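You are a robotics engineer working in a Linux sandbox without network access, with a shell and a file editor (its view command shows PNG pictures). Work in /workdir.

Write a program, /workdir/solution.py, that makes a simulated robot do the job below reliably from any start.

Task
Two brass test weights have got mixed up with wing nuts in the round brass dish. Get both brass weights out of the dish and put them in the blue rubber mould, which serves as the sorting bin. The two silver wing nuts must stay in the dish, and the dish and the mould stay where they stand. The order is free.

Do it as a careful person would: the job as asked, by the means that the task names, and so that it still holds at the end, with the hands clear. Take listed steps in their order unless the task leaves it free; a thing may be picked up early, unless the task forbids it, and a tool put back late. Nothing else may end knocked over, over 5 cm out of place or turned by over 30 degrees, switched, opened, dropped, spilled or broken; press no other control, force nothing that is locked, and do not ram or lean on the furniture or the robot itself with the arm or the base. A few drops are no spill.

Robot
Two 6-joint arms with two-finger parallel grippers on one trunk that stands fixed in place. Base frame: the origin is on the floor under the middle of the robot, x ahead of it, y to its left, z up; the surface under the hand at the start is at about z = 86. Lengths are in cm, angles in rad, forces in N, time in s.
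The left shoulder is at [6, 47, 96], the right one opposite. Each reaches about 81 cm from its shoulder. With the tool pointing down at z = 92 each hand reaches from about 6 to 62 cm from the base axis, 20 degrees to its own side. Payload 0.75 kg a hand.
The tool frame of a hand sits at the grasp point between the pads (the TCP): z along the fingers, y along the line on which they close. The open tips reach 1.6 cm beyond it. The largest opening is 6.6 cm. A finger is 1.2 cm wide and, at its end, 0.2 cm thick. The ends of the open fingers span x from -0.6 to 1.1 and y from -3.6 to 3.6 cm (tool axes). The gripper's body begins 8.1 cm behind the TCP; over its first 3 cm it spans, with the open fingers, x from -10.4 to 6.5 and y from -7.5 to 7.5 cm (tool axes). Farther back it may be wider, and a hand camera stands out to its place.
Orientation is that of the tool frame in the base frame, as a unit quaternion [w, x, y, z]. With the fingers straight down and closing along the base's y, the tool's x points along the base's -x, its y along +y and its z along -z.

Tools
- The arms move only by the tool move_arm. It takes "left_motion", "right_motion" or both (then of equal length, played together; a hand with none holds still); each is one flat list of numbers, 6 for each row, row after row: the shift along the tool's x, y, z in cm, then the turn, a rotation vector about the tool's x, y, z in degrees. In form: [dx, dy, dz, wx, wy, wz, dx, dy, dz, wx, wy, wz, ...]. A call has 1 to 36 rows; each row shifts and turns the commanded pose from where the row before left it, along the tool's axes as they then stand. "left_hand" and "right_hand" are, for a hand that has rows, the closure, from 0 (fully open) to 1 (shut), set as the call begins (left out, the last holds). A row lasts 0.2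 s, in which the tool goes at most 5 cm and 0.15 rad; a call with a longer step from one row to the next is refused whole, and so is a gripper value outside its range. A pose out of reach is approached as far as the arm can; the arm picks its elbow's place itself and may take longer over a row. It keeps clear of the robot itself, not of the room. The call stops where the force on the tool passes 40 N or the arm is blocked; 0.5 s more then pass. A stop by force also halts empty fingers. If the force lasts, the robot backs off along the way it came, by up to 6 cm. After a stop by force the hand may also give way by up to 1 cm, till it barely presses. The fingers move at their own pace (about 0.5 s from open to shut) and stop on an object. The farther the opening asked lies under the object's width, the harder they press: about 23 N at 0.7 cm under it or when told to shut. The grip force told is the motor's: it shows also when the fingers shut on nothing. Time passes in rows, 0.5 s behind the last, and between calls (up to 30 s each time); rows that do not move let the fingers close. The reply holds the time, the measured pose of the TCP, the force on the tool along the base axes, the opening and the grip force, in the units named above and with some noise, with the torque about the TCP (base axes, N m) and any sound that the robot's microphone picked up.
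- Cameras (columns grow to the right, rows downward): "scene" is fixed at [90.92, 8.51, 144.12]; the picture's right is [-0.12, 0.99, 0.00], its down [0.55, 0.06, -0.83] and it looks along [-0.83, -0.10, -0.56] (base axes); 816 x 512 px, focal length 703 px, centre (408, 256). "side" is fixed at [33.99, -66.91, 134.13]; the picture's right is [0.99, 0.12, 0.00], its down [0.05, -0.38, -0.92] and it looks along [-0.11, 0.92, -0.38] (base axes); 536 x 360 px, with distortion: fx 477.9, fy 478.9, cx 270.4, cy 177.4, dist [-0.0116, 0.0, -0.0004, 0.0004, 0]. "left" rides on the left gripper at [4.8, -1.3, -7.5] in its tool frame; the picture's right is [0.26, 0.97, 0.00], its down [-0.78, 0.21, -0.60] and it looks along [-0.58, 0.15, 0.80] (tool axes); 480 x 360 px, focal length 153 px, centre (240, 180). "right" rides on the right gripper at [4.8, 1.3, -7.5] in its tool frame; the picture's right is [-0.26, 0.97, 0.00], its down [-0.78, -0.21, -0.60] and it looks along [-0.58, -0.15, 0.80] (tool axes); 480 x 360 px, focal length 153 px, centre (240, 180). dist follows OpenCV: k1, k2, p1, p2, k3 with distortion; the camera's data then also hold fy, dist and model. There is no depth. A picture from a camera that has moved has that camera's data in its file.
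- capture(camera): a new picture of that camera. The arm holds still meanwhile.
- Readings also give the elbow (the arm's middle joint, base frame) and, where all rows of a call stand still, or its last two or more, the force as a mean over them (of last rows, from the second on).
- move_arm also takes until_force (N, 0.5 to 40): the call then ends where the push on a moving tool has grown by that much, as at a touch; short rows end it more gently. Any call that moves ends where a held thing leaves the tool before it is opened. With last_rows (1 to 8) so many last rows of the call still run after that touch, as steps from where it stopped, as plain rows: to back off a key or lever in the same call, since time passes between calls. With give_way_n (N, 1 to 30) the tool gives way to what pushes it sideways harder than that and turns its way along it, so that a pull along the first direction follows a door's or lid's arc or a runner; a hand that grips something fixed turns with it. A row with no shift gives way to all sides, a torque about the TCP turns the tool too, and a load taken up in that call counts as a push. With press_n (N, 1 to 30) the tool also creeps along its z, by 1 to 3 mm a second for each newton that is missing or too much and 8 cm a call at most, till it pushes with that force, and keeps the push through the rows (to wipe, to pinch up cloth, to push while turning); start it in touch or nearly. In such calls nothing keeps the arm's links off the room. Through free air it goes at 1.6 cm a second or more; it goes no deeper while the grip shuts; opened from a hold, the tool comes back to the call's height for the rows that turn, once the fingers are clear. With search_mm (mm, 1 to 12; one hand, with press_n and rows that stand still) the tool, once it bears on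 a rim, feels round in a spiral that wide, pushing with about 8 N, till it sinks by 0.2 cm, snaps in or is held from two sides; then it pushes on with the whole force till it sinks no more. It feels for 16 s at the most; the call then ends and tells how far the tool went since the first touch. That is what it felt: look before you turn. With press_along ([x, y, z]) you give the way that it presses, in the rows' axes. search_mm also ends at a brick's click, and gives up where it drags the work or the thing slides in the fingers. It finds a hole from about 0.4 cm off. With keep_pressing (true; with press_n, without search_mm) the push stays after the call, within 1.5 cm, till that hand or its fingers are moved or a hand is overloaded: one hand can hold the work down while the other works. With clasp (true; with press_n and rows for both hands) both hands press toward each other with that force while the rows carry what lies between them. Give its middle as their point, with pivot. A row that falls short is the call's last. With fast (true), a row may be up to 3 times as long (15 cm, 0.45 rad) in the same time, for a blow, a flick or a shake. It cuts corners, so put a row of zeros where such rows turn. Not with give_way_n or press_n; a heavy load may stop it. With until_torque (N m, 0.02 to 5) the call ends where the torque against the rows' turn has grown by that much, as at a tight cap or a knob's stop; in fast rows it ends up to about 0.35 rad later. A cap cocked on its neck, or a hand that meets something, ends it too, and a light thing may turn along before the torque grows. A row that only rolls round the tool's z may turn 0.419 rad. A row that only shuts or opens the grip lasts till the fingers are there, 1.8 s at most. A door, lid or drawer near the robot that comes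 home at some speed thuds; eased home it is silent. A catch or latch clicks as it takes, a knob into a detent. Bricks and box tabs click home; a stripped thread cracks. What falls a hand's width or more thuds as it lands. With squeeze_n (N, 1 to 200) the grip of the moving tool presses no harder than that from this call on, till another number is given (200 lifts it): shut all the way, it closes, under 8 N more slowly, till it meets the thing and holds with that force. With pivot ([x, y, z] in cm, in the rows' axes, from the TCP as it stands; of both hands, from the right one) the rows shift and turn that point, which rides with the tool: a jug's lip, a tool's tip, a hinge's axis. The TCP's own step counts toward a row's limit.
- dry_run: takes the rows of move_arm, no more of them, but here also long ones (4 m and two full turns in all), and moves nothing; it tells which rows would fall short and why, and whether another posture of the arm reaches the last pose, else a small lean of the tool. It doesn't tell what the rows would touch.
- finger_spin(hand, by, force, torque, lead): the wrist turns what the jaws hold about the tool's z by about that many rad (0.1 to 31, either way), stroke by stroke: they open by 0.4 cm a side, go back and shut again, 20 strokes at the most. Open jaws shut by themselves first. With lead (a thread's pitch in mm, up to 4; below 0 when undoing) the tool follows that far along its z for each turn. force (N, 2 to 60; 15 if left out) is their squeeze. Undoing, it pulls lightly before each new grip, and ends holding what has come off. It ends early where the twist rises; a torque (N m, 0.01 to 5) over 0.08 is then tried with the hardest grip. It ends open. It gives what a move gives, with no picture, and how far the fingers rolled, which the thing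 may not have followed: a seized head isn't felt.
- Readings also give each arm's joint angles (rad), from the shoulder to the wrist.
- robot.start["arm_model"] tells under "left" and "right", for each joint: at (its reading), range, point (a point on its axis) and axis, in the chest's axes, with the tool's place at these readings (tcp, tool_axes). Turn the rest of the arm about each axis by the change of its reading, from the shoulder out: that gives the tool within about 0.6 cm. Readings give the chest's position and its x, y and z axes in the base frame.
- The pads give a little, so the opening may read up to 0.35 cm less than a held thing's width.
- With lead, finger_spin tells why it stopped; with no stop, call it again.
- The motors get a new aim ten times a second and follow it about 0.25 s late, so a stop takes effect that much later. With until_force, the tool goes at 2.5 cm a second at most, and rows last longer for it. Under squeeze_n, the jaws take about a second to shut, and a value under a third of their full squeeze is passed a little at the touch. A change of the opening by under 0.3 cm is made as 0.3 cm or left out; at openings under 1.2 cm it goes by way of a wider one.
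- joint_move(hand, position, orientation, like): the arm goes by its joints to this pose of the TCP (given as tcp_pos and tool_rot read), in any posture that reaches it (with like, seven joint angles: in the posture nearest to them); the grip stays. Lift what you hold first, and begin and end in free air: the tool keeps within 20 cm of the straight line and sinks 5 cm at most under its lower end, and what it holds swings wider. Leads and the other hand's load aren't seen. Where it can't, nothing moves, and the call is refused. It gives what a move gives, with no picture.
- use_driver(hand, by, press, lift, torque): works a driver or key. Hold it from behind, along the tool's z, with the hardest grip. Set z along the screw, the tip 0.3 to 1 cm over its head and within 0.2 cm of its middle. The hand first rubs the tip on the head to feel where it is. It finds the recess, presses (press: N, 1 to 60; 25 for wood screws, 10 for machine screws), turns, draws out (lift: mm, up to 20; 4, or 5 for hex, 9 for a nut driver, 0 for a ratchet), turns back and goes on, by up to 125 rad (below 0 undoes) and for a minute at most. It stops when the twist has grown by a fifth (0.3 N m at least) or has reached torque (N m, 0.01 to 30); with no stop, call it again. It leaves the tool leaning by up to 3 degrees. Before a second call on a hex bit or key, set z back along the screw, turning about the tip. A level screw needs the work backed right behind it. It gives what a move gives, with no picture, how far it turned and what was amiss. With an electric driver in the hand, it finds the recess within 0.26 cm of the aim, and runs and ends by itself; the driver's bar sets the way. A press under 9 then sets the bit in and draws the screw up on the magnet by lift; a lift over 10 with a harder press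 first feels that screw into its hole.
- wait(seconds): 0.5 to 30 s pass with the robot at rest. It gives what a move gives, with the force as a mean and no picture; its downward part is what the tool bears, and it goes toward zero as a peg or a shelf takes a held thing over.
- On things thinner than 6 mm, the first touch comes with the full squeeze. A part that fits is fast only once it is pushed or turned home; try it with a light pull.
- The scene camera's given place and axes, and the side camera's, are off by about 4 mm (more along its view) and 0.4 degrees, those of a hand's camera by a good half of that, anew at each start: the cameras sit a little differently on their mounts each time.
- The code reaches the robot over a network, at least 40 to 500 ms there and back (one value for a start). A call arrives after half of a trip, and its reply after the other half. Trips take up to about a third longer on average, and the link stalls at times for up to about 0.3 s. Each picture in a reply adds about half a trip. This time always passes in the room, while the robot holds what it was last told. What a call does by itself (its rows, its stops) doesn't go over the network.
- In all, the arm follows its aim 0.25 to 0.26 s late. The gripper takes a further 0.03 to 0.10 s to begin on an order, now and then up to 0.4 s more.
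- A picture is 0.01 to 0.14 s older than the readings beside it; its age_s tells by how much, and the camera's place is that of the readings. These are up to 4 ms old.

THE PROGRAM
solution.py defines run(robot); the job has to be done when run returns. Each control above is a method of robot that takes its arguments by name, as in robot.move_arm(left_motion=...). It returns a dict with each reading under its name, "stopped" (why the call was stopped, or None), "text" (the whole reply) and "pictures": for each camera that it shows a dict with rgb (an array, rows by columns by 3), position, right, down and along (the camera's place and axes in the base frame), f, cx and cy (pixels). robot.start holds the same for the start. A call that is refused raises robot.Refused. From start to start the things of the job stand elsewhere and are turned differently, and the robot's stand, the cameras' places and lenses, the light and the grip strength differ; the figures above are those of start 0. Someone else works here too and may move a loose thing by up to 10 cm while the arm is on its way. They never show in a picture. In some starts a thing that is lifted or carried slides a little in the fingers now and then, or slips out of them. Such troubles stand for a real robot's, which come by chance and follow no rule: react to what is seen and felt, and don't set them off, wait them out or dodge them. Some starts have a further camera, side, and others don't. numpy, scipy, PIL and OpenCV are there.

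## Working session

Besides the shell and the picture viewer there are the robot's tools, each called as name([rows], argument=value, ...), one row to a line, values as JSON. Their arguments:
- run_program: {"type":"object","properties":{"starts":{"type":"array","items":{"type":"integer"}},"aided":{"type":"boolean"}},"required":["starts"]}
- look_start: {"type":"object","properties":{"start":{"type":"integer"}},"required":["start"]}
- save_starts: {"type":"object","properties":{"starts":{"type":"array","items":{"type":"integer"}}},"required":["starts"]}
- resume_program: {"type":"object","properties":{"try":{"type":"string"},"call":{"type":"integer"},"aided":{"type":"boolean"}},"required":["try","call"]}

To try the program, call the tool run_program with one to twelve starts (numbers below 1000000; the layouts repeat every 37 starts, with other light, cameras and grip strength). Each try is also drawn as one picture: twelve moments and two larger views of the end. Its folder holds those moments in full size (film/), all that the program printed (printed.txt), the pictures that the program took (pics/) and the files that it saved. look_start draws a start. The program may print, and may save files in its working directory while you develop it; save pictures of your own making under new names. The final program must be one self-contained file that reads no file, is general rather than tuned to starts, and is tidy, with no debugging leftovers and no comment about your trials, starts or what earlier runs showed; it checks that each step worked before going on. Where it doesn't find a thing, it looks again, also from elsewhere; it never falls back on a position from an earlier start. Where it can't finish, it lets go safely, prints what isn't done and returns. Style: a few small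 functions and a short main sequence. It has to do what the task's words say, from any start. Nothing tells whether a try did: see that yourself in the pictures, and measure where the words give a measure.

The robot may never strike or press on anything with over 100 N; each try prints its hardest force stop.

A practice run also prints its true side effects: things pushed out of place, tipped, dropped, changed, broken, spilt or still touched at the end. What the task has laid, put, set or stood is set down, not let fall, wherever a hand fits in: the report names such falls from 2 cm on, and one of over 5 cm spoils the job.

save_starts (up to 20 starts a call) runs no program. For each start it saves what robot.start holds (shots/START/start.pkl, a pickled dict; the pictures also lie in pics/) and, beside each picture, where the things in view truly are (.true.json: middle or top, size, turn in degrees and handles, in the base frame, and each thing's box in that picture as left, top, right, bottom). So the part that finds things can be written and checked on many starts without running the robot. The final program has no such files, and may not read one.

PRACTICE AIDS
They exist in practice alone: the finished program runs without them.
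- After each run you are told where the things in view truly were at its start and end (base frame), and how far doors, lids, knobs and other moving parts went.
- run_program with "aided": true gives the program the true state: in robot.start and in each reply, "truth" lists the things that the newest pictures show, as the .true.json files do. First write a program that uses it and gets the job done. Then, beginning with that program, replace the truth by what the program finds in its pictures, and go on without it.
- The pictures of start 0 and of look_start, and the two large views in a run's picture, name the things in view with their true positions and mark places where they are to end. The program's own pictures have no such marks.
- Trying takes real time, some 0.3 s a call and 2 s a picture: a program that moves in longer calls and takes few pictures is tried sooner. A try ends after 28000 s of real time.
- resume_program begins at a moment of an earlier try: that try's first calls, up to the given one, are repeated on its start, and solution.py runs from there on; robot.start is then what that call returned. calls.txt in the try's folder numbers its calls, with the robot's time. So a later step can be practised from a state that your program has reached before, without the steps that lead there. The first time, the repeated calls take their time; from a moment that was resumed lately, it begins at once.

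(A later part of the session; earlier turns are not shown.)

View /workdir/runs/035_start246/film.png

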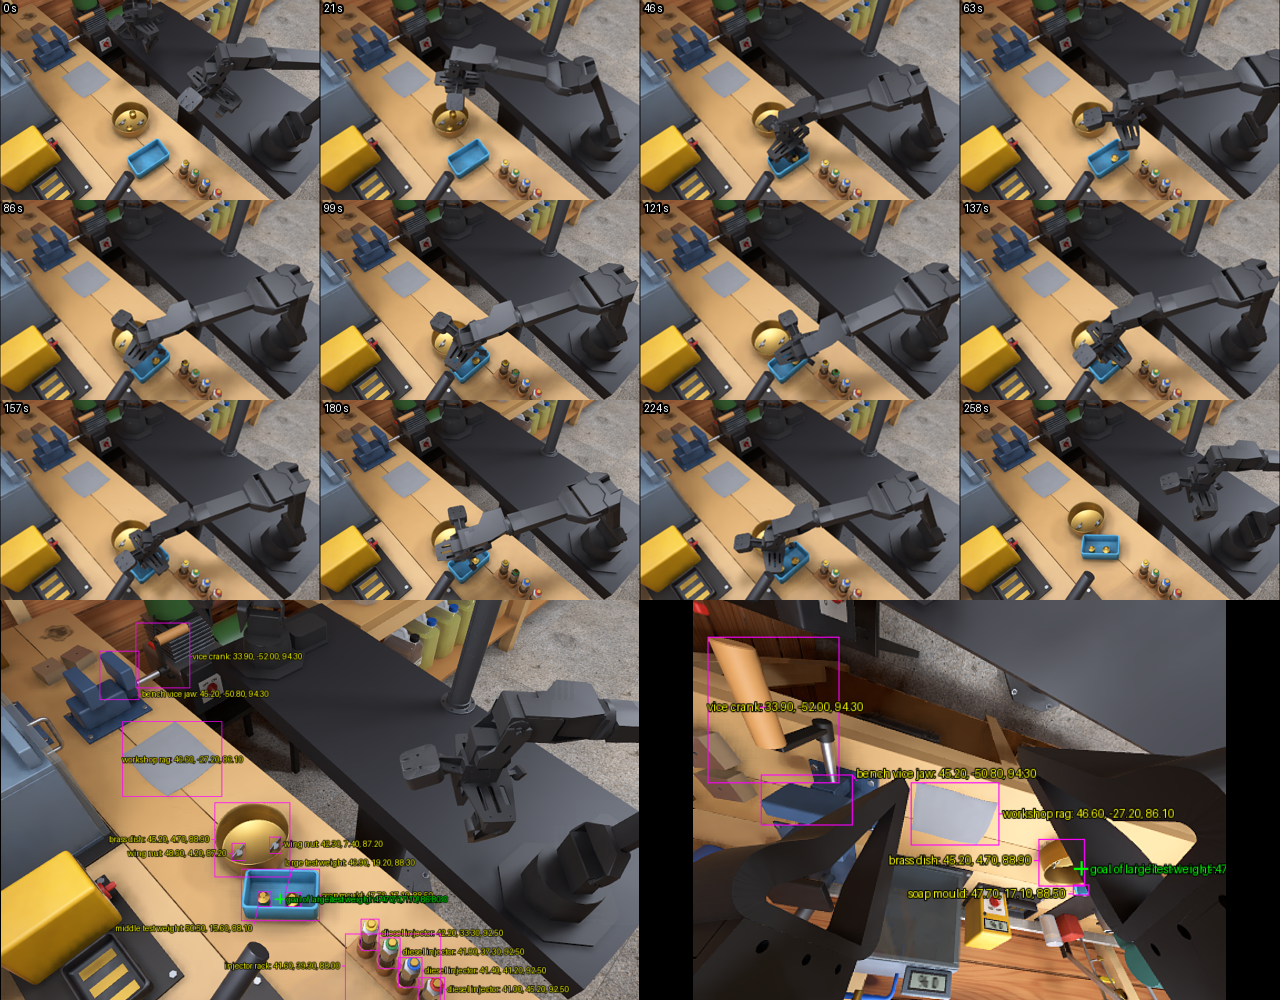

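View /workdir/runs/035_start242/film.png

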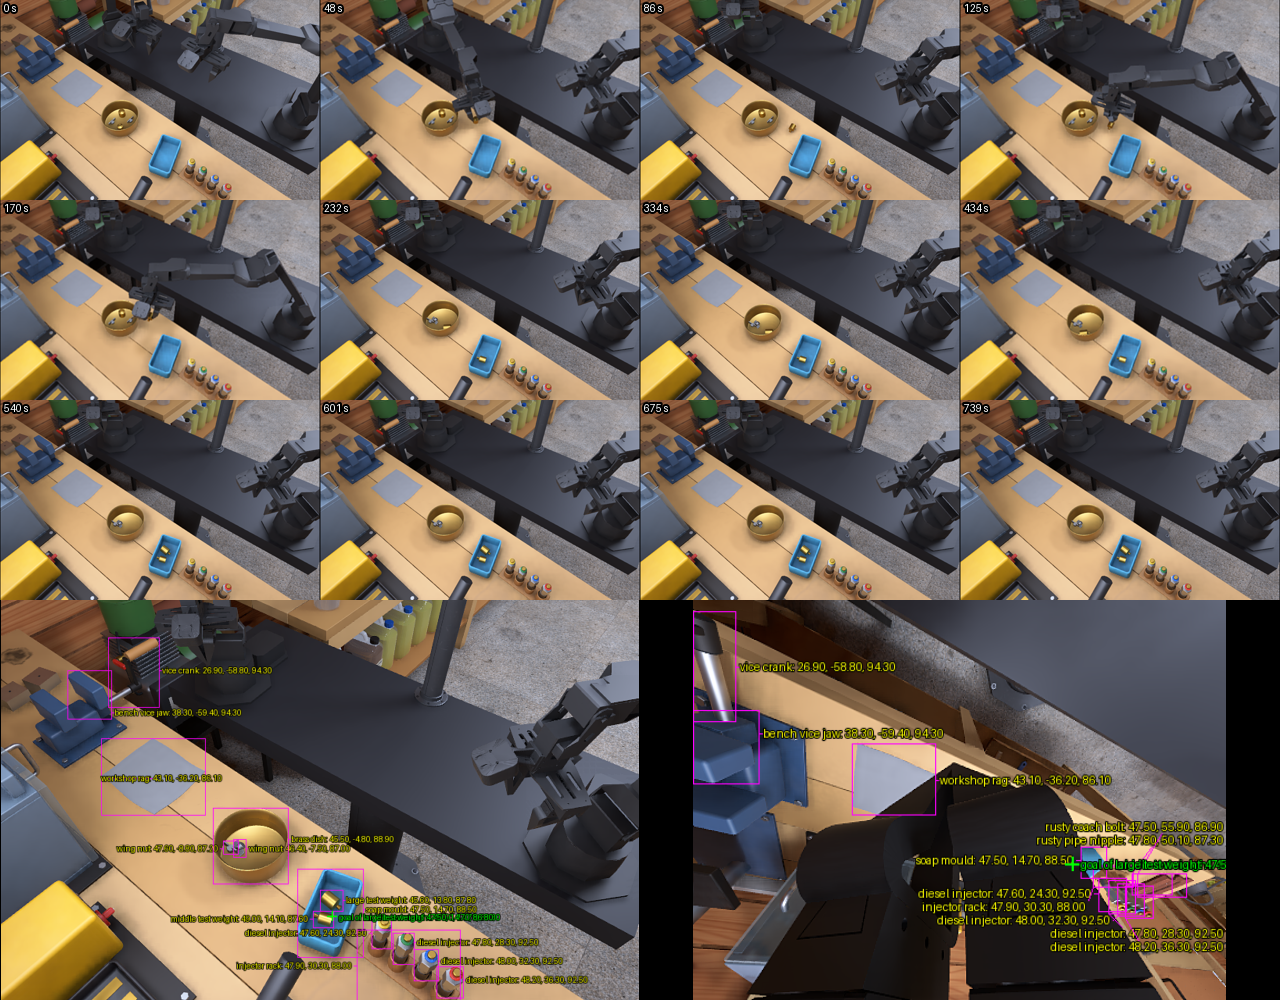

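```bash
cd /workdir && sed -n 80,720p solution.py
```

```text
def pairs(a, b):
    return np.c_[np.repeat(a, len(b), 0), np.tile(b.reshape(len(b), -1), (len(a), 1))]


def disc(middle, radius, step):
    offsets = grid(*[np.arange(-radius, radius + step, step)] * 2)
    return middle[:2] + offsets[np.linalg.norm(offsets, axis=1) <= radius]


def at_height(points, eye, z):
    """Where the lines of sight from the eye to the points pass the height z."""
    return points + (eye - points) * ((z - points[..., 2]) / (eye - points)[..., 2])[..., None]


def tool_rotation(yaw, pitch, roll=0.0):
    """Fingers down, with their tips swung out by pitch toward yaw, and to the side by roll."""
    return Rotation.from_euler("ZXY", vec(yaw, roll, np.pi - pitch)).as_matrix()


def way_out(rot):
    """The steepest way up between the fingers."""
    return unit(UP - rot[..., 2:, 1] * rot[..., 1])


def turn_between(before, after):
    return Rotation.from_matrix(after @ before.T).as_rotvec()


def tilt_of(level):
    """A level is the error of a pose reading: height, tilt about x, tilt about y."""
    return Rotation.from_rotvec(vec(level[..., 1], level[..., 2], 0)).as_matrix()


# ---------------------------------------------------------------- shapes

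def join(*parts):
    """An outline: points and the steps along it there, of no length where they are hidden."""
    points, steps = zip(*[np.broadcast_arrays(p, s * np.asarray(shown)[..., None]) for p, s, shown in parts])
    return np.concatenate(points, -2), np.concatenate(steps, -2)


def finger_points(width, depths):
    x0, x1, inner, outer = (np.interp(-depths, -FINGER[:, 0], FINGER[:, i]) for i in range(1, 5))
    one = np.stack([vec(x, width / 2 + y, depths) for x in (x0, x1) for y in (inner, outer)])
    return np.stack([one, one * [1, -1, 1]])


def opened(points, widths):
    """Points of the shut fingers, at each of the openings."""
    return points + np.sign(points) * vec(0, widths[:, None] / 2, 0)


PADS = grid((-0.1, 0.4, 0.9), (-0.05, 0.05), (FINGERTIP, FINGERTIP - 0.6))
FINGER_BACKS = finger_points(0, np.arange(FINGERTIP, -5.5, -0.4))[:, 1::2].reshape(-1, 3)
HAND_BODY = np.r_[grid((-2, 2), np.linspace(-7.5, 7.5, 7), [-7.8]),
                  grid(np.linspace(-10.4, -4, 4), (-2.2, 2.2), [-8.5])]


class Vessel:
    """An open container with a rounded rectangle for its plan; the pose is x, y and, unless round, a turn."""

    def __init__(self, pose):
        self.pose, self.middle = pose, vec(*pose[:2], self.floor)
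        self.axes = heading(pose[2:].sum() + np.array([0, np.pi / 2]))

    def outside(self, points):
        beyond = abs((points[..., :2] - self.pose[:2]) @ self.axes[:, :2].T) - self.half + self.corner
        return np.linalg.norm(np.maximum(beyond, 0), axis=-1) + np.minimum(beyond.max(-1), 0) - self.corner

    def contour(self, z, inset=0.0):
        out = heading(ring(40) + 0.01)[:, :2]
        plan = np.sign(out) * (self.half - self.corner) + (self.corner - inset) * out
        return plan @ self.axes + vec(*self.pose[:2], z)

    def hull(self):
        return np.r_[self.contour(BENCH), self.contour(self.rim)]


class Dish(Vessel):
    name, colour, turns = "dish", "brass", np.zeros((1, 0))
    half, corner, wall, floor, rim, floor_radius = np.array([6.8, 6.8]), 6.8, 0.15, 86.4, 91.6, 6.35

    @classmethod
    def outline(cls, poses, eye):
        out = heading(ring(48))
        around = np.cross(UP, out)
        middle = vec(poses[:, :1], poses[:, 1:2], cls.rim)
        floor = middle + cls.floor_radius * out + (cls.floor - cls.rim) * UP
        return join((middle + cls.corner * out, around, True),
                    (floor, around, apart(at_height(floor, eye, cls.rim), middle) < cls.corner - cls.wall))


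class Mould(Vessel):
    name, colour, turns = "mould", "blue", ring(20) / 2
    half, corner, wall, floor, rim = np.array([6.5, 3.75]), 1.0, 0.5, 86.5, 91.0

    @classmethod
    def outline(cls, poses, eye):
        long, short = heading(poses[:, 2:]), heading(poses[:, 2:] + np.pi / 2)
        middle = vec(poses[:, :1], poses[:, 1:2], BENCH)
        parts = []
        for out, along, (reach, length) in ((short, long, cls.half[::-1]), (long, short, cls.half)):
            for side in (out, -out):
                foot = middle + reach * side + np.arange(1 - length, length - 0.9)[:, None] * along
                top = foot + (cls.rim - BENCH) * UP
                parts += [(top, along, True), (top - cls.wall * side, along, True),
                          (foot, along, dot(side, eye - foot) > 0)]
        return join(*parts)


@dataclass(eq=False)
class Thing:
    name: str
    middle: np.ndarray
    axis: np.ndarray
    score: float = 0.0

    @property
    def upright(self):
        return self.axis[2] > 0.7

    def moved(self, shift, rot=np.eye(3)):
        return replace(self, middle=turned(rot, self.middle) + shift, axis=turned(rot, self.axis))

    def in_hand(self, pos, rot):
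        return self.moved(-pos).moved(0, np.swapaxes(rot, -1, -2))


class Nut(Thing):
    """A hub with two wings; middle is the top of the hub and axis runs along the wings."""
    hub, height, least_score = 0.7, 0.85, 0.4
    wing = np.array([(0.5, 0.55), (1.55, 0.8), (1.75, -0.1), (0.8, -0.35)])  # corners, along the axis and up

    def resting(self, floor):
        return replace(self, middle=vec(*self.middle[:2], floor + self.height), axis=unit(self.axis * [1, 1, 0]))

    def turn_to(self, axis):
        """The shortest turn that lays the wings along an axis."""
        return np.angle((axis @ self.axis + 1j * axis @ np.cross(UP, self.axis)) ** 2) / 2

    def hull(self):
        foot = self.hub * heading(ring(8)) - self.height * UP
        return self.middle + np.r_[foot, self.wing @ [self.axis, UP], self.wing @ [-self.axis, UP]]

    def gap(self, points):
        frame = np.transpose([self.axis, np.cross(UP, self.axis), UP])
        along, across, up = np.moveaxis((points - self.middle) @ frame, -1, 0)
        wings = np.maximum(np.hypot(np.maximum(abs(along) - 1.65, 0), across) - 0.1, up - 0.85)
        return np.minimum(wings, np.maximum(np.hypot(along, across) - 0.8, up))

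    def doubt(self, view, poses):
        """How far the top faces lack the colour of silver."""
        along, up = np.array([(-1.4, -0.9, 0, 0, 0.9, 1.4), (0.75, 0.65, 0, 0, 0.65, 0.75)])[..., None]
        tops = poses[:, None, :3] + along * unit(poses[:, None, 3:]) + up * UP
        return 0.6 * view.shows(~view.masks["silver"], tops).mean(1)

    def outline(self, poses, eye):
        middle, axis = poses[:, None, :3], unit(poses[:, None, 3:])
        across = np.cross(UP, axis)
        out = np.cos(ring(16))[:, None] * axis + np.sin(ring(16))[:, None] * across
        top, around = middle + self.hub * out, self.hub * np.cross(UP, out) * np.pi / 8
        parts = [(top, around, abs(dot(out, across)) > 0.5),
                 (top - self.height * UP, around, dot(out, unit(eye - top)) > 0.2)]
        near = 0.1 * np.sign(dot(across, eye - middle))[..., None] * across
        for way in (axis, -axis):
            corners = [middle + along * way + up * UP for along, up in self.wing]
            for i, face in ((0, near), (0, -near), (1, near), (2, near)):
                step = (corners[i + 1] - corners[i]) / 3
                parts.append((corners[i] + face + np.arange(0.5, 3)[:, None] * step, step, True))
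        return join(*parts)


class Weight(Thing):
    """A cylinder with a knob; middle is that of the cylinder and axis points to the knob."""
    least_score = GOOD_MATCH

    def resting(self, floor):
        radius, body, _ = SIZES[self.name]
        height, axis = (body / 2, UP) if self.upright else (radius, unit(self.axis * [1, 1, 0]))
        return replace(self, middle=vec(*self.middle[:2], floor + height), axis=axis)

    def hull(self):
        radius, body, height = SIZES[self.name]
        axis = self.axis[..., None, :]
        across = unit(np.cross(axis, [0.5, 0.6, 0.7]))
        out = np.cos(ring(10))[:, None] * across + np.sin(ring(10))[:, None] * np.cross(axis, across)
        rings = [wide * out + (up - body / 2) * axis for wide, up in ((radius, 0), (radius, body), (0.5, height))]
        return self.middle[..., None, :] + np.concatenate(rings, -2)

    def gap(self, points):
        radius, body, height = SIZES[self.name]
        along = (points - self.middle) @ self.axis
        out = np.sqrt(abs(dot(points - self.middle, points - self.middle) - along ** 2))
        return np.minimum(np.maximum(out - radius, abs(along) - body / 2),
                          np.maximum(out - 0.5, abs(along) - height + body / 2))

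    def doubt(self, view, poses):
        """How far the body has the colour of a nut."""
        inside = poses[:, None, :3] + 0.7 * np.r_[np.eye(3), -np.eye(3)]
        return 0.3 * view.shows(view.masks["grey"], inside).mean(1) + 0.03 * (not self.upright)

    def outline(self, poses, eye):
        """The edges and, on a lying weight, the streaks of light that run along the polished cylinder."""
        radius, body, height = SIZES[self.name]
        axis = unit(poses[:, None, 3:])
        foot = poses[:, None, :3] - body / 2 * axis
        across = unit(np.cross(axis, eye - foot))
        near = np.cross(across, axis)
        eye_out, eye_up = dot(near, eye - foot), dot(axis, eye - foot)
        cos, sin = np.cos(ring(20)), np.sin(ring(20))
        out = cos[:, None] * near + sin[:, None] * across
        around = np.cross(axis, out) * np.pi / 10
        side_shown, cone_shown = cos * eye_out > radius, 0.55 * cos * eye_out + eye_up > body
        knob_shown = (eye_up > body - 0.8 * eye_out) & ((cos > 0) | (eye_up > height))
        parts = [(foot + radius * out, radius * around, side_shown | (eye_up < 0)),
                 (foot + radius * out + body * axis, radius * around, side_shown | cone_shown),
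                 (foot + KNOB * out + height * axis, KNOB * around, knob_shown)]
        profile = np.array([(0, radius), (body, radius), (body + 0.46, NECK), (height, KNOB)])
        for (start, wide), (rise, widening), count in zip(profile, np.diff(profile, axis=0), (6, 3, 2)):
            cosine = np.clip((wide + widening / rise * (eye_up - start)) / (eye_out + 1e-6), -1, 1)[..., None]
            shown = (abs(cosine[..., 0]) < 0.8) & ((start == 0) | (eye_up > body - 0.4 * eye_out))
            for side in (across, -across):
                limb = cosine * near + np.sqrt(1 - cosine ** 2) * side
                step = (widening * limb + rise * axis) / count
                parts.append((foot + wide * limb + start * axis + np.arange(0.5, count)[:, None] * step, step, shown))
        for share in () if self.upright else (0.2, 0.4, 0.6, 0.8):
            streaks = foot + radius * out[:, cos > 0.5] + share * body * axis
            parts.append((streaks, 0.16 * body * axis, side_shown[:, cos > 0.5]))
        return join(*parts)


# ---------------------------------------------------------------- seeing

class View:
    """A picture with its camera. Pixels are complex numbers, column + 1j * row."""

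    def __init__(self, picture):
        rgb, self.f = picture["rgb"], picture["f"]
        self.centre = complex(picture["cx"] - 0.5, picture["cy"] - 0.5)
        if "dist" in picture:
            lens = np.array([[self.f, 0, picture["cx"]], [0, picture["fy"], picture["cy"]], [0, 0, 1]])
            ideal = np.array([lens[0], [0, self.f, picture["cy"]], lens[2]])
            rgb = cv2.undistort(rgb, lens, np.array(picture["dist"], float), None, ideal)
        self.rgb = rgb
        self.eye = np.array(picture["position"], float)
        self.axes = np.array([picture["right"], picture["down"], picture["along"]], float)
        self.pivot, self.level, self.slack = self.eye, np.zeros(3), np.array([0.4, 0.007, 0.007])
        self.light = cv2.GaussianBlur(np.log(rgb.astype(np.float32) + 25), (0, 0), 0.8)
        slope = (cv2.Sobel(self.light, -1, 1, 0) + 1j * cv2.Sobel(self.light, -1, 0, 1)) / 8
        size = np.linalg.norm(slope, axis=-1)
        field = (slope ** 2).sum(-1) / (size + 1e-4) / (cv2.GaussianBlur(size, (0, 0), 3) + 0.02)
        self.field = np.dstack([field.real, field.imag]).astype(np.float32)  # edges, by their doubled angle
        self.clear, self.blurred = np.ones(size.shape, np.float32), {}
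        smooth = cv2.GaussianBlur(rgb, (0, 0), 1).astype(np.float32) / 255
        hue, saturation, value = cv2.split(cv2.cvtColor(smooth, cv2.COLOR_RGB2HSV))
        red, _, blue = cv2.split(smooth)
        self.masks = {"blue": (abs(hue - 200) < 17) & (saturation > 0.35) & (value > 0.15),
                      "brass": (abs(hue - 42) < 16) & (saturation > 0.5) & (value > 0.1),
                      "grey": (blue > 0.78 * red) & (red < 0.75),
                      "silver": ndimage.binary_dilation(rgb[..., 2] > 0.85 * rgb[..., 1], iterations=2)}

    def levelled(self, level):
        turn = tilt_of(level) @ tilt_of(self.level).T
        view = copy.copy(self)
        view.level, view.pivot = level, self.pivot + (level - self.level)[..., :1] * UP
        view.eye = view.pivot + turn @ (self.eye - self.pivot)
        view.axes = self.axes @ np.swapaxes(turn, -1, -2)
        if level.ndim > 1:
            view.eye = view.eye[:, None]
        return view

    def without(self, mask, margin=2):
        view = copy.copy(self)
        view.clear = self.clear * (1 - cv2.dilate(np.float32(mask), np.ones((2 * margin + 1,) * 2)))
        view.blurred = {}
        return view

    def project(self, points):
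        local = (points - self.eye) @ np.swapaxes(self.axes, -1, -2)
        return self.centre + self.f * (local[..., 0] + 1j * local[..., 1]) / np.maximum(local[..., 2], 1e-3)

    def cover(self, points):
        """The pixels that the convex hull of the points covers."""
        pixels = self.project(points.reshape(-1, 3))
        corners = np.clip(np.c_[pixels.real, pixels.imag], -3000, 3000).round().astype(np.int32)
        return cv2.fillConvexPoly(np.zeros_like(self.clear), cv2.convexHull(corners), 1) > 0

    def sample(self, image, pixels):
        block = np.pad(pixels.ravel(), (0, 1000 - pixels.size % 1000)).reshape(-1, 1000)
        x, y = (np.clip(part, -9, 9999).astype(np.float32) for part in (block.real, block.imag))
        values = cv2.remap(np.float32(image), x, y, cv2.INTER_LINEAR).reshape(block.size, -1)
        return values[:pixels.size].reshape(pixels.shape + image.shape[2:])

    def shows(self, mask, points):
        return self.sample(mask * self.clear, self.project(points)) > 0.5

    def trace(self, outline):
        points, steps = outline
        pixels = self.project(points)
        along = self.project(points + 0.01 * steps) - pixels
        return pixels, 1j * np.exp(1j * np.angle(along)), np.minimum(100 * abs(along), 8)

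    def edge(self, pixels, normals, blur):
        if blur not in self.blurred:
            field = self.field * self.clear[..., None]
            self.blurred[blur] = cv2.GaussianBlur(field, (0, 0), blur) * (1 + blur ** 2 / 2) ** 0.5
        field, doubled = self.sample(self.blurred[blur], pixels), normals ** 2
< truncated lines 310-357 >
...  return states[scores.argmax(), :3], states[scores.argmax(), 3:], scores.max()


RIGID = np.full(3, 1e-4)


def find_vessel(view, expected, reach):
    """The vessel within a reach of the expected one, or None, and the view levelled against it."""
    kind, places = type(expected), disc(expected.middle, reach, 0.6)
    mouths = places[:, None] + disc(np.zeros(2), kind.half[1], kind.half[1] / 3)
    places = places[view.shows(view.masks[kind.colour], vec(mouths[..., 0], mouths[..., 1], kind.rim)).mean(1) > 0.15]
    if len(places):
        guesses = np.r_[[expected.pose], likely_poses(view, kind.outline, pairs(places, kind.turns), 5.0, 1.0, 0.4)]
        spread = np.r_[view.slack, 2, 2, 0.2][:3 + len(expected.pose)]
        level, pose, score = align(view, kind.outline, guesses, spread, 6, 0.4,
                                   lambda poses: 0.05 * np.minimum(apart(poses, expected.middle), 3))
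        if score > GOOD_MATCH:
            return kind(pose), view.levelled(level)
    return None, view


def end_for_end(view, weight):
    """The weight with its knob at the other end, if it lies and the view speaks for that."""
    both_ways = pairs(weight.middle[None], np.outer((1, -1), weight.axis))
    total, seen, _ = view.evidence(weight.outline(both_ways, view.eye), 1.0)
    as_it_is, turned_round = total - 0.3 * seen
    return weight if weight.upright or turned_round < as_it_is + 2 else replace(weight, axis=-weight.axis)


def fit(view, model, places, floor):
    """The best pose at any of the places for a thing that stands or lies as the model does."""
    middles = vec(*places.T, model.resting(floor).middle[2])
    poses = pairs(middles[view.shows(1, middles)], UP[None] if model.upright else heading(ring(18)))
    poses = poses[model.doubt(view, poses) < 0.25]
    if not len(poses):
        return model
    guesses = likely_poses(view, model.outline, poses, 1.5, 0.6, 0.8)
    spread = np.r_[RIGID, 0.5, 0.5, 0.1, [0.02] * 3 if model.upright else [0.2, 0.2, 0.03]]
    _, pose, score = align(view, model.outline, guesses, spread, 2, 0.8, lambda poses: model.doubt(view, poses))
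    return end_for_end(view, replace(model, middle=pose[:3], axis=unit(pose[3:]), score=score))


def find_things(view, models, places, floor):
    """The things that are at any of the places, the clearest first, and of each name one at most."""
    fits = [fit(view, model, places, floor) for model in models]
    best = max(fits, key=lambda thing: thing.score, default=None)
    if not best or best.score < best.least_score:
        return []
    others = [model for model in models if model.name != best.name]
    return [best] + find_things(view.without(view.cover(best.hull())), others, places, floor)


def find_weights(view, names, places, floor):
    return find_things(view, [Weight(name, UP, axis) for name in names for axis in (UP, heading(0))], places, floor)


def find_nuts(view, dish):
    return find_things(view, [Nut(name, UP, heading(0)) for name in NUTS], disc(dish.middle, 5.7, 0.33), dish.floor)


def track_weight(view, weight, slack, rise, lean):
    """The weight as this view shows it, close to where it is expected."""
    steps = np.arange(-slack, slack + 0.1, 0.2)
    axes = unit(weight.axis + np.outer([0] if weight.upright else [-0.3, 0, 0.3], np.cross(UP, weight.axis)))
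    poses = pairs(weight.middle + grid(steps, steps, (-rise, 0, rise)), axes)
    guesses = likely_poses(view, weight.outline, poses, 1.5, 0.3, 0.6)
    _, pose, score = align(view, weight.outline, guesses, np.r_[RIGID, 0.5, 0.5, rise, [lean] * 3], 3, 0.6)
    return end_for_end(view, Weight(weight.name, pose[:3], unit(pose[3:]), score))


def find_bench(view, seeds):
    """The pixels of the smooth, wood-coloured patches in which many of the seed points lie."""
    plain = cv2.medianBlur(view.rgb, 7).astype(np.float32)
    red, green, blue = cv2.split(plain)
    slope = np.linalg.norm(cv2.morphologyEx(np.log(plain + 25), cv2.MORPH_GRADIENT, np.ones((3, 3))), axis=-1)
    wood = (red > 100) & (red > 0.97 * green) & (green > np.where(red < 235, 1.12, 1.02) * blue)
    patches, count = ndimage.label(wood & (slope < 0.13) & (view.clear > 0.5))
    votes = np.bincount(view.sample(patches, view.project(seeds).round()).astype(int).ravel(), minlength=count + 1)
    votes[0] = 0
    return (votes > 0.15 * votes.max())[patches]


def mount_error(view, pos, rot, width):
    """How far a hand camera sits from its given place, told by the fingers' inner edges."""
    edges = finger_points(width, np.linspace(1.6, -2.0, 12))[:, ::2]
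    tips = np.linspace(edges[:, 0, 0], edges[:, 1, 0], 6, axis=1)
    lines = [line[1:-1] for line in (*edges[0], *edges[1], *tips)]

    def outline(shifts, _):
        return join(*[(pos + (line - shifts[:, None]) @ rot.T, rot @ (line[1] - line[0]), True) for line in lines])

    _, shift, score = align(view, outline, grid(*[(-0.2, 0, 0.2)] * 3), np.r_[RIGID, 0.3, 0.3, 0.3], 4, 1)
    return shift if score > 0.6 else np.zeros(3)


# ---------------------------------------------------------------- moving

class Chain:
    """The joints of an arm, from its model."""

    def __init__(self, model, chest):
        self.used = np.any(model["axis"], axis=1)
        self.at, self.axes, self.points = (np.array(model[key], float)[self.used] for key in ("at", "axis", "point"))
        self.chest, self.tcp = np.array(chest, float), np.array(model["tcp"], float)
        self.tool = Rotation.from_matrix(np.transpose(model["tool_axes"])).as_matrix()

    def forward(self, angles):
        """The tool's position and rotation, and how they change with each joint."""
        rot, shift, axes, points = np.eye(3), self.chest, [], []
        for axis, point, turn in zip(unit(self.axes), self.points, angles - self.at):
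            axes.append(rot @ axis)
            points.append(rot @ point + shift)
            step = cv2.Rodrigues(axes[-1] * turn)[0]
            rot, shift = step @ rot, step @ (shift - points[-1]) + points[-1]
        pos = rot @ self.tcp + shift
        return pos, rot @ self.tool, np.c_[np.cross(axes, pos - np.array(points)), axes].T

    def inverse(self, pos, rot, angles):
        for _ in range(8):
            at, facing, slopes = self.forward(angles)
            step = np.linalg.lstsq(slopes, np.r_[pos - at, turn_between(facing, rot)], rcond=1e-4)[0]
            angles = angles + step / max(abs(step).max() / 0.15, 1)
        return angles


class Arm:
    """One arm. Its poses are true ones: the readings, corrected by the level from its last picture."""

    def __init__(self, robot, name):
        self.robot, self.name, self.reply = robot, name, robot.start
        self.chain = Chain(robot.start["arm_model"][name], robot.start["chest position"])
        self.shoulder = self.chain.chest + self.chain.points[1]
        self.camera = np.array([5.3, 1.3 if name == "right" else -1.3, -8.1])
        self.level, self.holding, self.aim, self.parked = np.zeros(3), None, None, False
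        self.command, self.leads = self.reading(), LEADS
        self.mount = mount_error(View(robot.start["pictures"][name]), *self.reading(), self.width)

    @property
    def width(self):
        return self.reply[f"{self.name}_gripper_width"]

    def reading(self):
        rot = Rotation.from_quat(np.roll(self.reply[f"{self.name}_tool_rot"], -1)).as_matrix()
        return np.array(self.reply[f"{self.name}_tcp_pos"], float), rot

    def angles(self):
        return self.chain.inverse(*self.reading(), np.array(self.reply[f"{self.name}_joint angles"])[self.chain.used])

    def pose(self):
        pos, rot = self.reading()
        return pos + self.level[0] * UP, tilt_of(self.level) @ rot

    def as_read(self, pos, rot):
        return pos - self.level[0] * UP, tilt_of(self.level).T @ rot

    def bearing(self, point):
        return np.arctan2(point[1] - self.shoulder[1], point[0] - self.shoulder[0])

    def wrist(self, pos, rot):
        """Where the wrist is for a pose as read, from the shoulder."""
        return pos - HAND_LENGTH * rot[..., 2] - self.shoulder

    def stretch(self, pos, rot):
        return np.linalg.norm(self.wrist(*self.as_read(pos, rot)), axis=-1)

    def bend(self, pos, rot):
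        """By what angle the hand points below the forearm. A wrist that goes straight flips over."""
        wrist, hand = self.wrist(pos, rot), rot[..., 2]
        forearm = np.arcsin(unit(wrist)[..., 2]) - np.arccos(np.minimum(np.linalg.norm(wrist, axis=-1) / ARM_LENGTH, 1))
        return forearm - np.arctan2(hand[..., 2], dot(hand, unit(wrist * [1, 1, 0])))

    def easy_rotation(self, pos, yaw, most):
        """The steepest rotation, up to the most pitch, with which the arm reaches a place easily."""
        pitches = np.arange(0.15, most, 0.05)
        easy = self.stretch(pos, tool_rotation(yaw, pitches)) < EASY_STRETCH
        return tool_rotation(yaw, pitches[easy].min(initial=most))

    def within_reach(self, pos, rot, limit):
        wrist = self.wrist(pos, rot)
        beyond = np.linalg.norm(wrist[:2]) - np.sqrt(limit ** 2 - wrist[2] ** 2)
        return pos - max(beyond, 0) * unit(wrist * [1, 1, 0])

    def view(self):
        view = View(self.robot.capture(camera=self.name)["pictures"][self.name])
        pos, rot = self.reading()
        view.eye, view.pivot, view.slack = view.eye + rot @ self.mount, pos, np.array([0.4, 0.04, 0.04])
        for finger in finger_points(self.width, FINGER[:, 0]):
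            view = view.without(view.cover(pos + finger @ rot.T), 3)
        return view.levelled(self.level)

    def order(self, control, **arguments):
        try:
            self.reply = control(**arguments)
        except self.robot.Refused as refusal:
            self.command = self.reading()
            raise Setback(f"the {self.name} arm refused to move: {refusal}") from refusal

    def send(self, rows, **options):
        """Play rows and tell whether they ran out. A stretched arm's own friction can read as a push and stop it."""
        self.order(self.robot.move_arm, **{f"{self.name}_motion": np.ravel(rows).tolist()}, **options)
        stopped = self.reply["stopped"]
        if stopped:
            self.command = self.reading()
        if self.holding and self.width < 0.35:
            self.holding = None
            raise Setback("the weight slipped out")
        if stopped and self.stretch(*self.pose()) < EASY_STRETCH - 1:
            raise Setback(f"the {self.name} arm stopped: {stopped}")
        return not stopped

    def rows_to(self, pos, rot):
        """Rows that take the commanded pose there."""
        start, frame = self.command
        shift, turn = pos - start, turn_between(frame, rot)
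        count = int(max(np.linalg.norm(shift) / 4.8, np.linalg.norm(turn) / 0.145)) + 1
        frames = Rotation.from_rotvec(np.arange(count)[:, None] * turn / count).as_matrix() @ frame
        self.command = pos, rot
        return np.c_[shift @ frames, np.degrees(turn @ frames)] / count

    def glide(self, pos, rot, step):
        """Go straight to a pose as read. Each joint is commanded ahead by what its friction holds it back."""
        start, frame = self.reading()
        turn = turn_between(frame, rot)
        count = int(max(np.linalg.norm(pos - start) / step, np.linalg.norm(turn) / 0.1)) + 1
        limit = max(EASY_STRETCH, np.linalg.norm(self.wrist(start, frame)), np.linalg.norm(self.wrist(pos, rot)))
        angles = since = self.angles()
        lead, way, rows = self.chain.inverse(*self.command, angles) - angles, np.zeros(6), []
        for share in np.arange(1, count + 1) / count:
            place, facing = start + share * (pos - start), cv2.Rodrigues(share * turn)[0] @ frame
            angles = self.chain.inverse(self.within_reach(place, facing, limit), facing, angles)
            moving = abs(angles - since) > 0.002
            way, since = np.where(moving, np.sign(angles - since), way), np.where(moving, angles, since)
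            load = np.r_[1, max(apart(self.wrist(place, facing), np.zeros(2)) / 52, 0.4), np.ones(4)]
            lead = np.select([way < 0, way > 0], load * self.leads, np.clip(lead, *load * self.leads))
            rows.extend(self.rows_to(*self.chain.forward(angles + lead)[:2]))
        self.parked = False
        if all(self.send(rows[first:first + 36]) for first in range(0, len(rows), 36)):
            learned = self.leads + (angles - self.angles()) * (0.4 * abs(way) + 0.2 * np.array([-way, way]))
            self.leads = np.clip(learned, LEADS - LEAD_RANGE, LEADS + LEAD_RANGE)

    def go(self, pos, rot, step, tolerance, limit=EASY_STRETCH):
        """Glide till the tool is as near to a pose as it reaches, three times at most; tell whether it is."""
        pos, rot = self.as_read(pos, rot)
        pos, leads = self.within_reach(pos, rot, limit), self.leads
        for tries in range(4):
            at, facing = self.reading()
            there = np.linalg.norm(pos - at) < tolerance
            if tries == 2 and at[2] > pos[2] + tolerance + 0.45:
                self.leads = leads
                raise Setback(f"the {self.name} hand is blocked on its way down")
            if tries == 3 or there and np.linalg.norm(turn_between(facing, rot)) < 0.02 + tolerance / 10:
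                return there
            self.glide(pos, rot, step)

    def rise(self, z):
        if self.pose()[0][2] < Dish.rim + 2:
            self.withdraw()
        pos, rot = self.pose()
        if pos[2] < z and not self.go(vec(*pos[:2], z), rot, 1.0, 1.0) and self.pose()[0][2] < z - 1.5:
            raise Setback(f"the {self.name} arm cannot rise")

    def safe_height(self, rot):
        """An empty hand crosses over everything. A weight is carried low, just over the rims."""
        if not self.holding:
            return HIGH
        return max(Dish.rim + 1.5 - (self.holding.hull() @ rot[2]).min(), TALLEST + 0.5 - self.camera @ rot[2])

    def travel(self, pos, rot):
        """Cross to above a pose."""
        height = max(self.safe_height(rot), self.safe_height(self.pose()[1]))
        if apart(pos, self.pose()[0]) > 5 or np.linalg.norm(turn_between(self.pose()[1], rot)) > 0.4:
            self.rise(height)
            if not self.go(vec(*pos[:2], max(pos[2], height)), rot, 2.0 if self.holding else 3.0, 2.0):
                raise Setback(f"the {self.name} arm is held up")

    def approach(self, pos, rot, height):
        """Come to a height over a pose. The higher that is, the more the tool may swing out to ease the stretch."""
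        over, hinge = pos + height * (UP if self.holding else way_out(rot)), np.cross(heading(self.bearing(pos)), UP)
        swings = Rotation.from_rotvec(np.outer(np.linspace(0, 0.03 * height, 12), hinge)).as_matrix() @ rot
        swing = swings[np.maximum(self.stretch(over, swings), EASY_STRETCH).argmin()]
        self.aim = pos, rot
        self.go(over, swing, 0.9, 0.22 + 0.1 * height, FULL_STRETCH)

    def withdraw(self):
        try:
```

```bash
cd /workdir && sed -n 720,1050p solution.py
```

```text
        try:
            self.approach(*self.pose(), HOVER)
        finally:
            self.aim = None

    def grip(self, width):
        self.holding = None
        self.send(np.zeros((3, 6)), **{f"{self.name}_hand": float(np.clip(1 - width / FULL_OPENING, 0, 1))})

    def park(self):
        """Take the hand out of the way. A wrist that has flipped over is brought back to its first posture."""
        if self.parked or self.holding:
            return
        place = vec(24, 0.7 * self.shoulder[1], 108)
        rot = tool_rotation(self.bearing(place), 0.0)
        self.rise(HIGH)
        with suppress(Setback):
            self.go(place, rot, 3.0, 2.0)
        if abs(self.angles()[3]) > np.pi / 2:
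            self.order(self.robot.joint_move, hand=self.name, position=place.tolist(),
                       orientation=np.roll(Rotation.from_matrix(rot).as_quat(), 1).tolist(),
                       like=list(self.robot.start[f"{self.name}_joint angles"]))
            self.command, self.leads = self.reading(), LEADS
        self.parked = apart(self.pose()[0], place) < 5


# ---------------------------------------------------------------- planning

class Scene:
    """What has been seen: vessels, weights, nuts, and for each cell of the bench how high things may reach there."""
    cells = vec(*np.mgrid[10:91, -60:61], BENCH)

    def __init__(self):
        self.vessels, self.weights, self.failed_poses = {}, {}, []
        self.nuts, self.first_headings, self.nuts_in_view = {}, {}, 0
        self.dish_home = None  # where the dish stood before a finger first went into it
        self.bare, self.tops = np.zeros(self.cells.shape[:2], bool), np.full(self.cells.shape[:2], TALLEST)
        self.clutter = self.tops.copy()  # the tops of what has been there all along

    def cell(self, points):
        index = np.clip(np.round(points[..., :2] - self.cells[0, 0, :2]), 0, np.array(self.bare.shape) - 1).astype(int)
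        return index[..., 0], index[..., 1]

    def vessel_at(self, point):
        return next((vessel for vessel in self.vessels.values() if vessel.outside(point) < 0), None)

    def floor_at(self, point):
        vessel = self.vessel_at(point)
        return vessel.floor if vessel else BENCH

    def missing(self):
        return [name for name in SIZES if name not in self.weights]

    def unsorted(self):
        return [weight for weight in self.weights.values() if not isinstance(self.vessel_at(weight.middle), Mould)]

    def turned_nuts(self):
        return [nut for nut in self.nuts.values() if abs(nut.turn_to(self.first_headings[nut.name])) > 0.44]

    def dish_shifted(self):
        return self.dish_home is not None and apart(self.dish_home, self.vessels[Dish].middle) > 1.8

    def update(self, vessel):
        """Take a vessel's new pose; what was in it goes along."""
        old = self.vessels.get(type(vessel), vessel)
        for things in (self.weights, self.nuts):
            inside = [thing for thing in things.values() if old.outside(thing.middle) < 0]
            things.update((thing.name, thing.moved(vessel.middle - old.middle)) for thing in inside)
        self.vessels[type(vessel)] = vessel

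    def hidden(self, view):
        return np.any([view.cover(vessel.hull()) for vessel in self.vessels.values()], 0)

    def only(self, view, vessel):
        """The view cut down to the inside of a vessel or, for None, to the open bench."""
        rest = ~view.cover(vessel.contour(vessel.rim, vessel.wall + 0.15)) if vessel else self.hidden(view)
        return view.without(rest, 1)

    def wood(self, view):
        seeds = [vessel.contour(BENCH, -gap) for vessel in self.vessels.values() for gap in (2, 4, 6)]
        return find_bench(self.only(view, None), np.concatenate(seeds + [self.cells[self.bare][::10]]))

    def chart(self, view):
        """Lower the tops wherever the view looks past them onto the bench or a vessel."""
        wood = self.wood(view)
        for height in range(0, 14, 2):
            low = wood | self.hidden(view) if BENCH + height > Dish.rim else wood
            low = ndimage.binary_erosion(ndimage.binary_closing(low, iterations=2), iterations=3)
            free = view.shows(low, self.cells + height * UP)
            self.tops = np.minimum(self.tops, np.where(free, BENCH + height, TALLEST))
        self.clutter = np.minimum(self.clutter, self.tops)

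    def chart_anew(self, views):
        """Chart the bench from the fixed cameras. Nothing stands on the vessels or before the bench's edge."""
        on_vessel = np.any([vessel.outside(self.cells) < 1.5 for vessel in self.vessels.values()], 0)
        self.bare = np.any([view.shows(self.wood(view), self.cells) for view in views], 0)
        corners = cv2.convexHull(cv2.findNonZero(np.uint8(self.bare | on_vessel)))
        bench = cv2.fillConvexPoly(np.zeros(self.bare.shape), corners, 1)
        self.tops = np.select([on_vessel, (np.cumsum(bench, 0) < 4) & bench.any(0)], [Dish.rim, BENCH], TALLEST)
        for view in views:
            self.chart(view)

    def note_nuts(self, view):
        """Each nut in view is taken for the known one next to it. A hidden one stays where it was last seen."""
        def shifts(names):
            return sum(apart(nut.middle, self.nuts[name].middle) if name in self.nuts else 3
                       for name, nut in zip(names, found))

        found = find_nuts(self.only(view, self.vessels[Dish]), self.vessels[Dish])
        for name, nut in zip(min(NUTS, NUTS[::-1], key=shifts), found):
            self.nuts[name] = replace(nut, name=name)
            self.first_headings.setdefault(name, nut.axis)
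        self.nuts_in_view = len(found)

    def uncovered(self, view, vessel):
        """The view of a vessel's inside or of the bench, without the weights that are known."""
        view = self.only(view, vessel)
        for weight in self.weights.values():
            view = view.without(view.cover(weight.hull()))
        return view

    def look_into(self, view, vessel, names):
        """Note those of the named weights that a view shows in a vessel."""
        places = disc(vessel.middle, 6, 0.33)
        places = places[vessel.outside(places) < -vessel.wall - 0.9]
        for weight in find_weights(self.uncovered(view, vessel), names, places, vessel.floor):
            self.weights[weight.name] = weight

    def recount(self, view, vessel):
        """Find the weights in a vessel anew. One that is hidden from this view stays where it was last seen."""
        before = [self.weights.pop(w.name) for w in list(self.weights.values()) if vessel.outside(w.middle) < 0]
        self.look_into(view, vessel, [weight.name for weight in before])
        self.look_into(view, vessel, self.missing())
        for old in before:
            replaced = any(w.name == old.name or apart(w.middle, old.middle) < 1.5 for w in self.weights.values())
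            if not replaced and self.uncovered(view, vessel).shows(1, old.hull()).mean() < 0.7:
                self.weights[old.name] = old

    def strays(self, view, near, reach):
        """What looks like a missing weight on the bench near a point, with no clutter in the line of sight."""
        view, places = self.uncovered(view, None), vec(*disc(near, reach, 0.33).T, BENCH + 1.2)
        places = places[view.shows(view.masks["brass"] & ~self.wood(view), places)]
        sight = at_height(places[:, None], view.eye, np.arange(BENCH + 1, TALLEST))
        tops = ndimage.maximum_filter(self.clutter, 4)[self.cell(sight)]
        clear = (tops < np.maximum(sight[..., 2], Dish.rim) + 0.5).all(1)
        on_bench = ndimage.binary_dilation(self.bare, iterations=6)[self.cell(places)]
        return find_weights(view, self.missing(), places[clear & on_bench, :2], BENCH)

    def wall_gap(self, points, camera, target):
        """The least gap from each set of points, and from each camera's housing, to the floor and the walls."""
        z = points[..., 2]
        gaps = [z - self.floor_at(target) + 0.4]
        for vessel in self.vessels.values():
            outside, beside = vessel.outside(points), abs(vessel.outside(camera) + vessel.wall / 2) - vessel.wall / 2
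            gaps.append(np.maximum(-outside - vessel.wall if vessel.outside(target) < 0 else outside, z - vessel.rim))
            gaps.append(np.maximum(beside, camera[..., 2] - vessel.rim) - 1.1 + 0 * z)
        return np.min(gaps, axis=(0, 2))

    def risk(self, arm, pos, rot, span, play, thing, goal=None):
        """What speaks against each tool pose at a thing, or with it at a goal: tight gaps, posture, setbacks."""
        pos, rot, load = pos[:, None], rot[:, None], [] if goal is None else [thing.hull()]
        fingers = pos + turned(rot, opened(FINGER_BACKS, span + play))
        sweep = [pos + turned(rot, opened(PADS, span + share * play)) for share in (0, 0.5, 1)]
        body, camera = pos + turned(rot, HAND_BODY), pos + turned(rot, arm.camera)
        gap = self.wall_gap(np.concatenate([fingers, body] + load, 1), camera, goal if load else thing.middle)
        lower = np.concatenate([fingers] + sweep + load, 1)
        upper = np.concatenate([fingers[:, 8::9], body, camera - UP], 1)
        tops = ndimage.maximum_filter(self.tops, 3)[self.cell(upper)]
        tall = np.clip(tops - np.maximum(upper[..., 2], BENCH + 6), 0, 2).sum(1)
        stretch, bend = arm.stretch(pos, rot)[:, 0], arm.bend(pos, rot)[:, 0]
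        cost = (10 * excess(0.8, gap) + 60 * excess(-0.1, gap) + 2 * np.log1p(tall)
                + 0.25 * excess(stretch, 56.5) + 8 * excess(stretch, 58.2) + 1000 * excess(0.4, bend))
        for other in (*self.weights.values(), *self.nuts.values()):
            if other.name != thing.name and apart(other.middle, pos).min() < 8:
                near = other.gap(lower).min(1)
                cost += 10 * excess(0.8, near) + 80 * excess(0.35 if isinstance(other, Nut) else 0, near)
        for place, facing in self.failed_poses:
            cost += 5 * (apart(pos[:, 0], place) < 2) * np.exp(-((rot - facing) ** 2).sum((1, 2, 3)) / 0.3)
        return cost

    def handover_spot(self, arms):
        """A bare place on the bench that both arms reach well, or None."""
        room = ndimage.distance_transform_edt(self.bare)
        gap = np.min([vessel.outside(self.cells) for vessel in self.vessels.values()], 0)
        reach = np.max([apart(self.cells, arm.shoulder) for arm in arms], 0)
        cost = 0.04 * excess(reach, 58) + 0.3 * excess(9, room) + 0.3 * excess(7, gap)
        cost[room < 3.5] = np.inf
        return self.cells.reshape(-1, 3)[cost.argmin()] if np.isfinite(cost.min()) else None


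# A grasp: yaw from the arm's bearing, pitch, play of the opening, depth of the fingertips, place across them, roll.
GRASP = [(-1.9, 1.9), (-0.6, 1.0), (0.6, 1.7), (0.55, 2.1), (-0.5, 1.35), (-0.6, 0.6)]
KNOB_GRASP = GRASP[:3] + [(-1, -1)] + GRASP[4:]  # a depth below zero stands for the knob
# A set-down: yaw, pitch, play, height over the floor, x and y from the mould's middle.
SET_DOWN = [(-1.6, 1.6), (-0.6, 1.0), (0.6, 1.2), (0.2, 3.5), (-4.5, 4.5), (-4.5, 4.5)]
# A pinch on a nut's wing: yaw, pitch, opening, roll, and by its sign which wing.
PINCH = [(-1.9, 1.9), (-0.6, 1.0), (1.6, 3.2), (-0.15, 0.15), (-1, 1)]


def optimise(cost, limits, near=None):
    """The least cost within the limits, or near a point, and where it lies; each round varies the best points."""
    random, (low, high) = np.random.default_rng(0), np.transpose(limits)
    if near is not None:
        low, high = np.clip([near - 0.12 * (high - low), near + 0.12 * (high - low)], low, high)
    points = random.uniform(low, high, (2000, len(low)))
    for _ in range(28 if near is None else 12):
        best = points[np.argsort(cost(points))[:20]]
        parents, one, other = random.choice(best, (3, 400))
        jumps = 0.5 * (high - low) * 0.02 ** random.random((400, 1)) * random.normal(size=parents.shape)
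        children = parents + (one - other) * random.random((400, 1)) + jumps * (random.random(parents.shape) < 0.3)
        points = np.r_[best, np.clip(children, low, high)]
    return cost(points[:1])[0], points[0]


def cheapest(plans):
    return min(plans, key=lambda plan: plan[0])


def weight_of_width(width):
    """The weight that alone fills a grip of this width, across or by its ends; or None."""
    return next((name for name, (radius, _, height) in SIZES.items()
                 for size in (2 * radius, height) if -0.25 < width - size < 0.03), None)


def grasp_pose(arm, weight, grasp):
    """The tool's position and rotation, and the weight's width between the fingers."""
    yaw, pitch, _, depth, across, roll = grasp.T[:len(GRASP)]
    rot = tool_rotation(arm.bearing(weight.middle) + yaw, pitch, 0 if weight.upright else roll)
    _, body, height = SIZES[weight.name]
    if np.all(depth < 0):
        return weight.middle + (height - body / 2) * UP - turned(rot, vec(across, 0, FINGERTIP - 0.8)), rot, 2 * KNOB
    reach = rot[..., 1] @ (weight.hull() - weight.middle).T
    top, tips = body / 2 if weight.upright else 0.3, vec(across, -(reach.max(-1) + reach.min(-1)) / 2, FINGERTIP)
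    return weight.middle + (top - depth)[..., None] * way_out(rot) - turned(rot, tips), rot, np.ptp(reach, axis=-1)


def set_down_pose(scene, arm, held, spot, set_down):
    """The tool's position and rotation that put a held weight at a spot on the bench or, for None, in the mould."""
    yaw, pitch, _, drop, x, y = set_down.T
    middle = scene.vessels[Mould].middle if spot is None else spot
    rot = tool_rotation(arm.bearing(middle) + yaw, pitch)
    hull = held.moved(0, rot).hull()
    foot = vec(hull[..., 0].mean(-1), hull[..., 1].mean(-1), hull[..., 2].min(-1))
    return middle + vec(x * (spot is None), y * (spot is None), drop) - foot, rot


def set_down_cost(scene, arm, held, span, spot, set_downs):
    yaw, pitch, play, drop, x, y = set_downs.T
    pos, rot = set_down_pose(scene, arm, held, spot, set_downs)
    weight = held.moved(pos, rot)
    lean = np.arccos(np.clip(weight.axis[:, 2], -1, 1))
    others = [w.middle for w in scene.weights.values() if w.name != held.name and w not in scene.unsorted()]
    crowding = 0 if spot is not None else 4 - apart(others[0], weight.middle) if others else 2.3 - np.hypot(x, y)
    return (scene.risk(arm, pos, rot, span, play, weight, scene.vessels[Mould].middle if spot is None else spot)
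            + 0.2 * yaw ** 2 + (pitch / 0.6) ** 2 - 2 * (play - 1.2) + 1.5 * drop + 8 * excess(drop, 1.2)
            + (np.minimum(lean, abs(lean - np.pi / 2) + 0.1) / 0.2) ** 2 + excess(crowding, 0))


def trip_cost(scene, arm, weight, spot, trips):
    """The cost of each grasp together with its set-down. A lying weight is best taken across, else by its ends."""
    grasps, set_downs = np.hsplit(trips, [len(GRASP)])
    yaw, pitch, play, depth, across, roll = grasps.T
    pos, rot, span = grasp_pose(arm, weight, grasps)
    radius, body, _ = SIZES[weight.name]
    endwise = (rot[..., 1] @ weight.axis) ** 2
    deepest, narrow = (body - 0.45, 1) if weight.upright else (radius - 0.15, 0.15 + endwise)
    shallow = np.where(depth < 0, 7, 2.5 * (deepest - depth) ** 2 + 15 * excess(1.1, depth))
    cost = (scene.risk(arm, pos, rot, span, play, weight) + 0.2 * yaw ** 2 + (pitch / 0.6) ** 2 + (roll / 0.3) ** 2
            + 2 * (1.7 - play) ** 2 + 20 * excess(1.0, play) + shallow
            + 30 * narrow * (across - 0.4) ** 2 + 100 * endwise * (1 - endwise) + 3 * endwise)
    return cost + set_down_cost(scene, arm, weight.in_hand(pos, rot), span, spot, set_downs)


def plan_trip(scene, arm, weight, spot, near=None):
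    """The best trip and its cost. Where room or reach is short, a standing weight is taken by its knob."""
    cost, trip = cheapest(optimise(lambda trips: trip_cost(scene, arm, weight, spot, trips), grasp + SET_DOWN, near)
                          for grasp in ([GRASP, KNOB_GRASP] if weight.upright else [GRASP]))
    return cost, trip


def plan_set_down(scene, arm, spot, near=None):
    return optimise(lambda ways: set_down_cost(scene, arm, arm.holding, arm.width + 0.1, spot, ways), SET_DOWN, near)


def plan_route(scene, arms, weight):
    """The arm, its trip and, where the weight is better taken anew from the bench, the spot for that."""
    routes = [(*plan_trip(scene, arm, weight, None), arm, None) for arm in arms]
    spot = scene.handover_spot(arms) if cheapest(routes)[0] > 10 else None
    if spot is not None and apart(spot, weight.middle) > 5:
        for arm in arms:
            cost, trip = plan_trip(scene, arm, weight, spot)
            if cost < HOPELESS:
                held = weight.in_hand(*grasp_pose(arm, weight, trip)[:2])
                landed = held.moved(*set_down_pose(scene, arm, held, spot, trip[len(GRASP):])).resting(BENCH)
                onward = min(plan_trip(scene, other, landed, None)[0] for other in arms)
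                routes.append((cost + 6 + onward, trip, arm, spot))
    cost, trip, arm, spot = cheapest(routes)
    if cost > HOPELESS:
        raise Setback(f"no arm can bring the {weight.name} weight to the mould")
    return arm, trip, spot


def pinch_pose(arm, nut, pinch):
    yaw, pitch, _, roll, wing = pinch.T
    rot = tool_rotation(arm.bearing(nut.middle) + yaw, pitch, roll)
    return nut.middle + 1.35 * np.sign(wing)[..., None] * nut.axis - rot @ TIPS, rot


def pinch_cost(scene, arm, nut, pinches):
    """Shutting fingers turn a wing their own way, unless it stands too far across them."""
    yaw, pitch, opening, roll, _ = pinches.T
    pos, rot = pinch_pose(arm, nut, pinches)
    wanted = nut.turn_to(scene.first_headings[nut.name])
    gain = np.sign(wanted) * nut.turn_to(np.cross(rot[..., 1], UP))
    return (scene.risk(arm, pos, rot, opening, 0, replace(nut, name="wing")) + 0.2 * yaw ** 2 + (pitch / 0.6) ** 2
            + (roll / 0.2) ** 2 + (3.2 - opening) ** 2
            + 20 * abs(gain - min(abs(wanted), 0.6)) + 300 * excess(gain, 0.6) + HOPELESS * (gain < 0.15))


def plan_pinch(scene, arms, nut):
    """The arm and the pinch that turn a nut back toward its first heading."""
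    cost, pinch, arm = cheapest((*optimise(lambda pinches: pinch_cost(scene, arm, nut, pinches), PINCH), arm)
                                for arm in arms)
    if cost > HOPELESS / 2:
        raise Setback("no arm can turn the wing nut back")
    return arm, pinch


# ---------------------------------------------------------------- the job

class Job:
```

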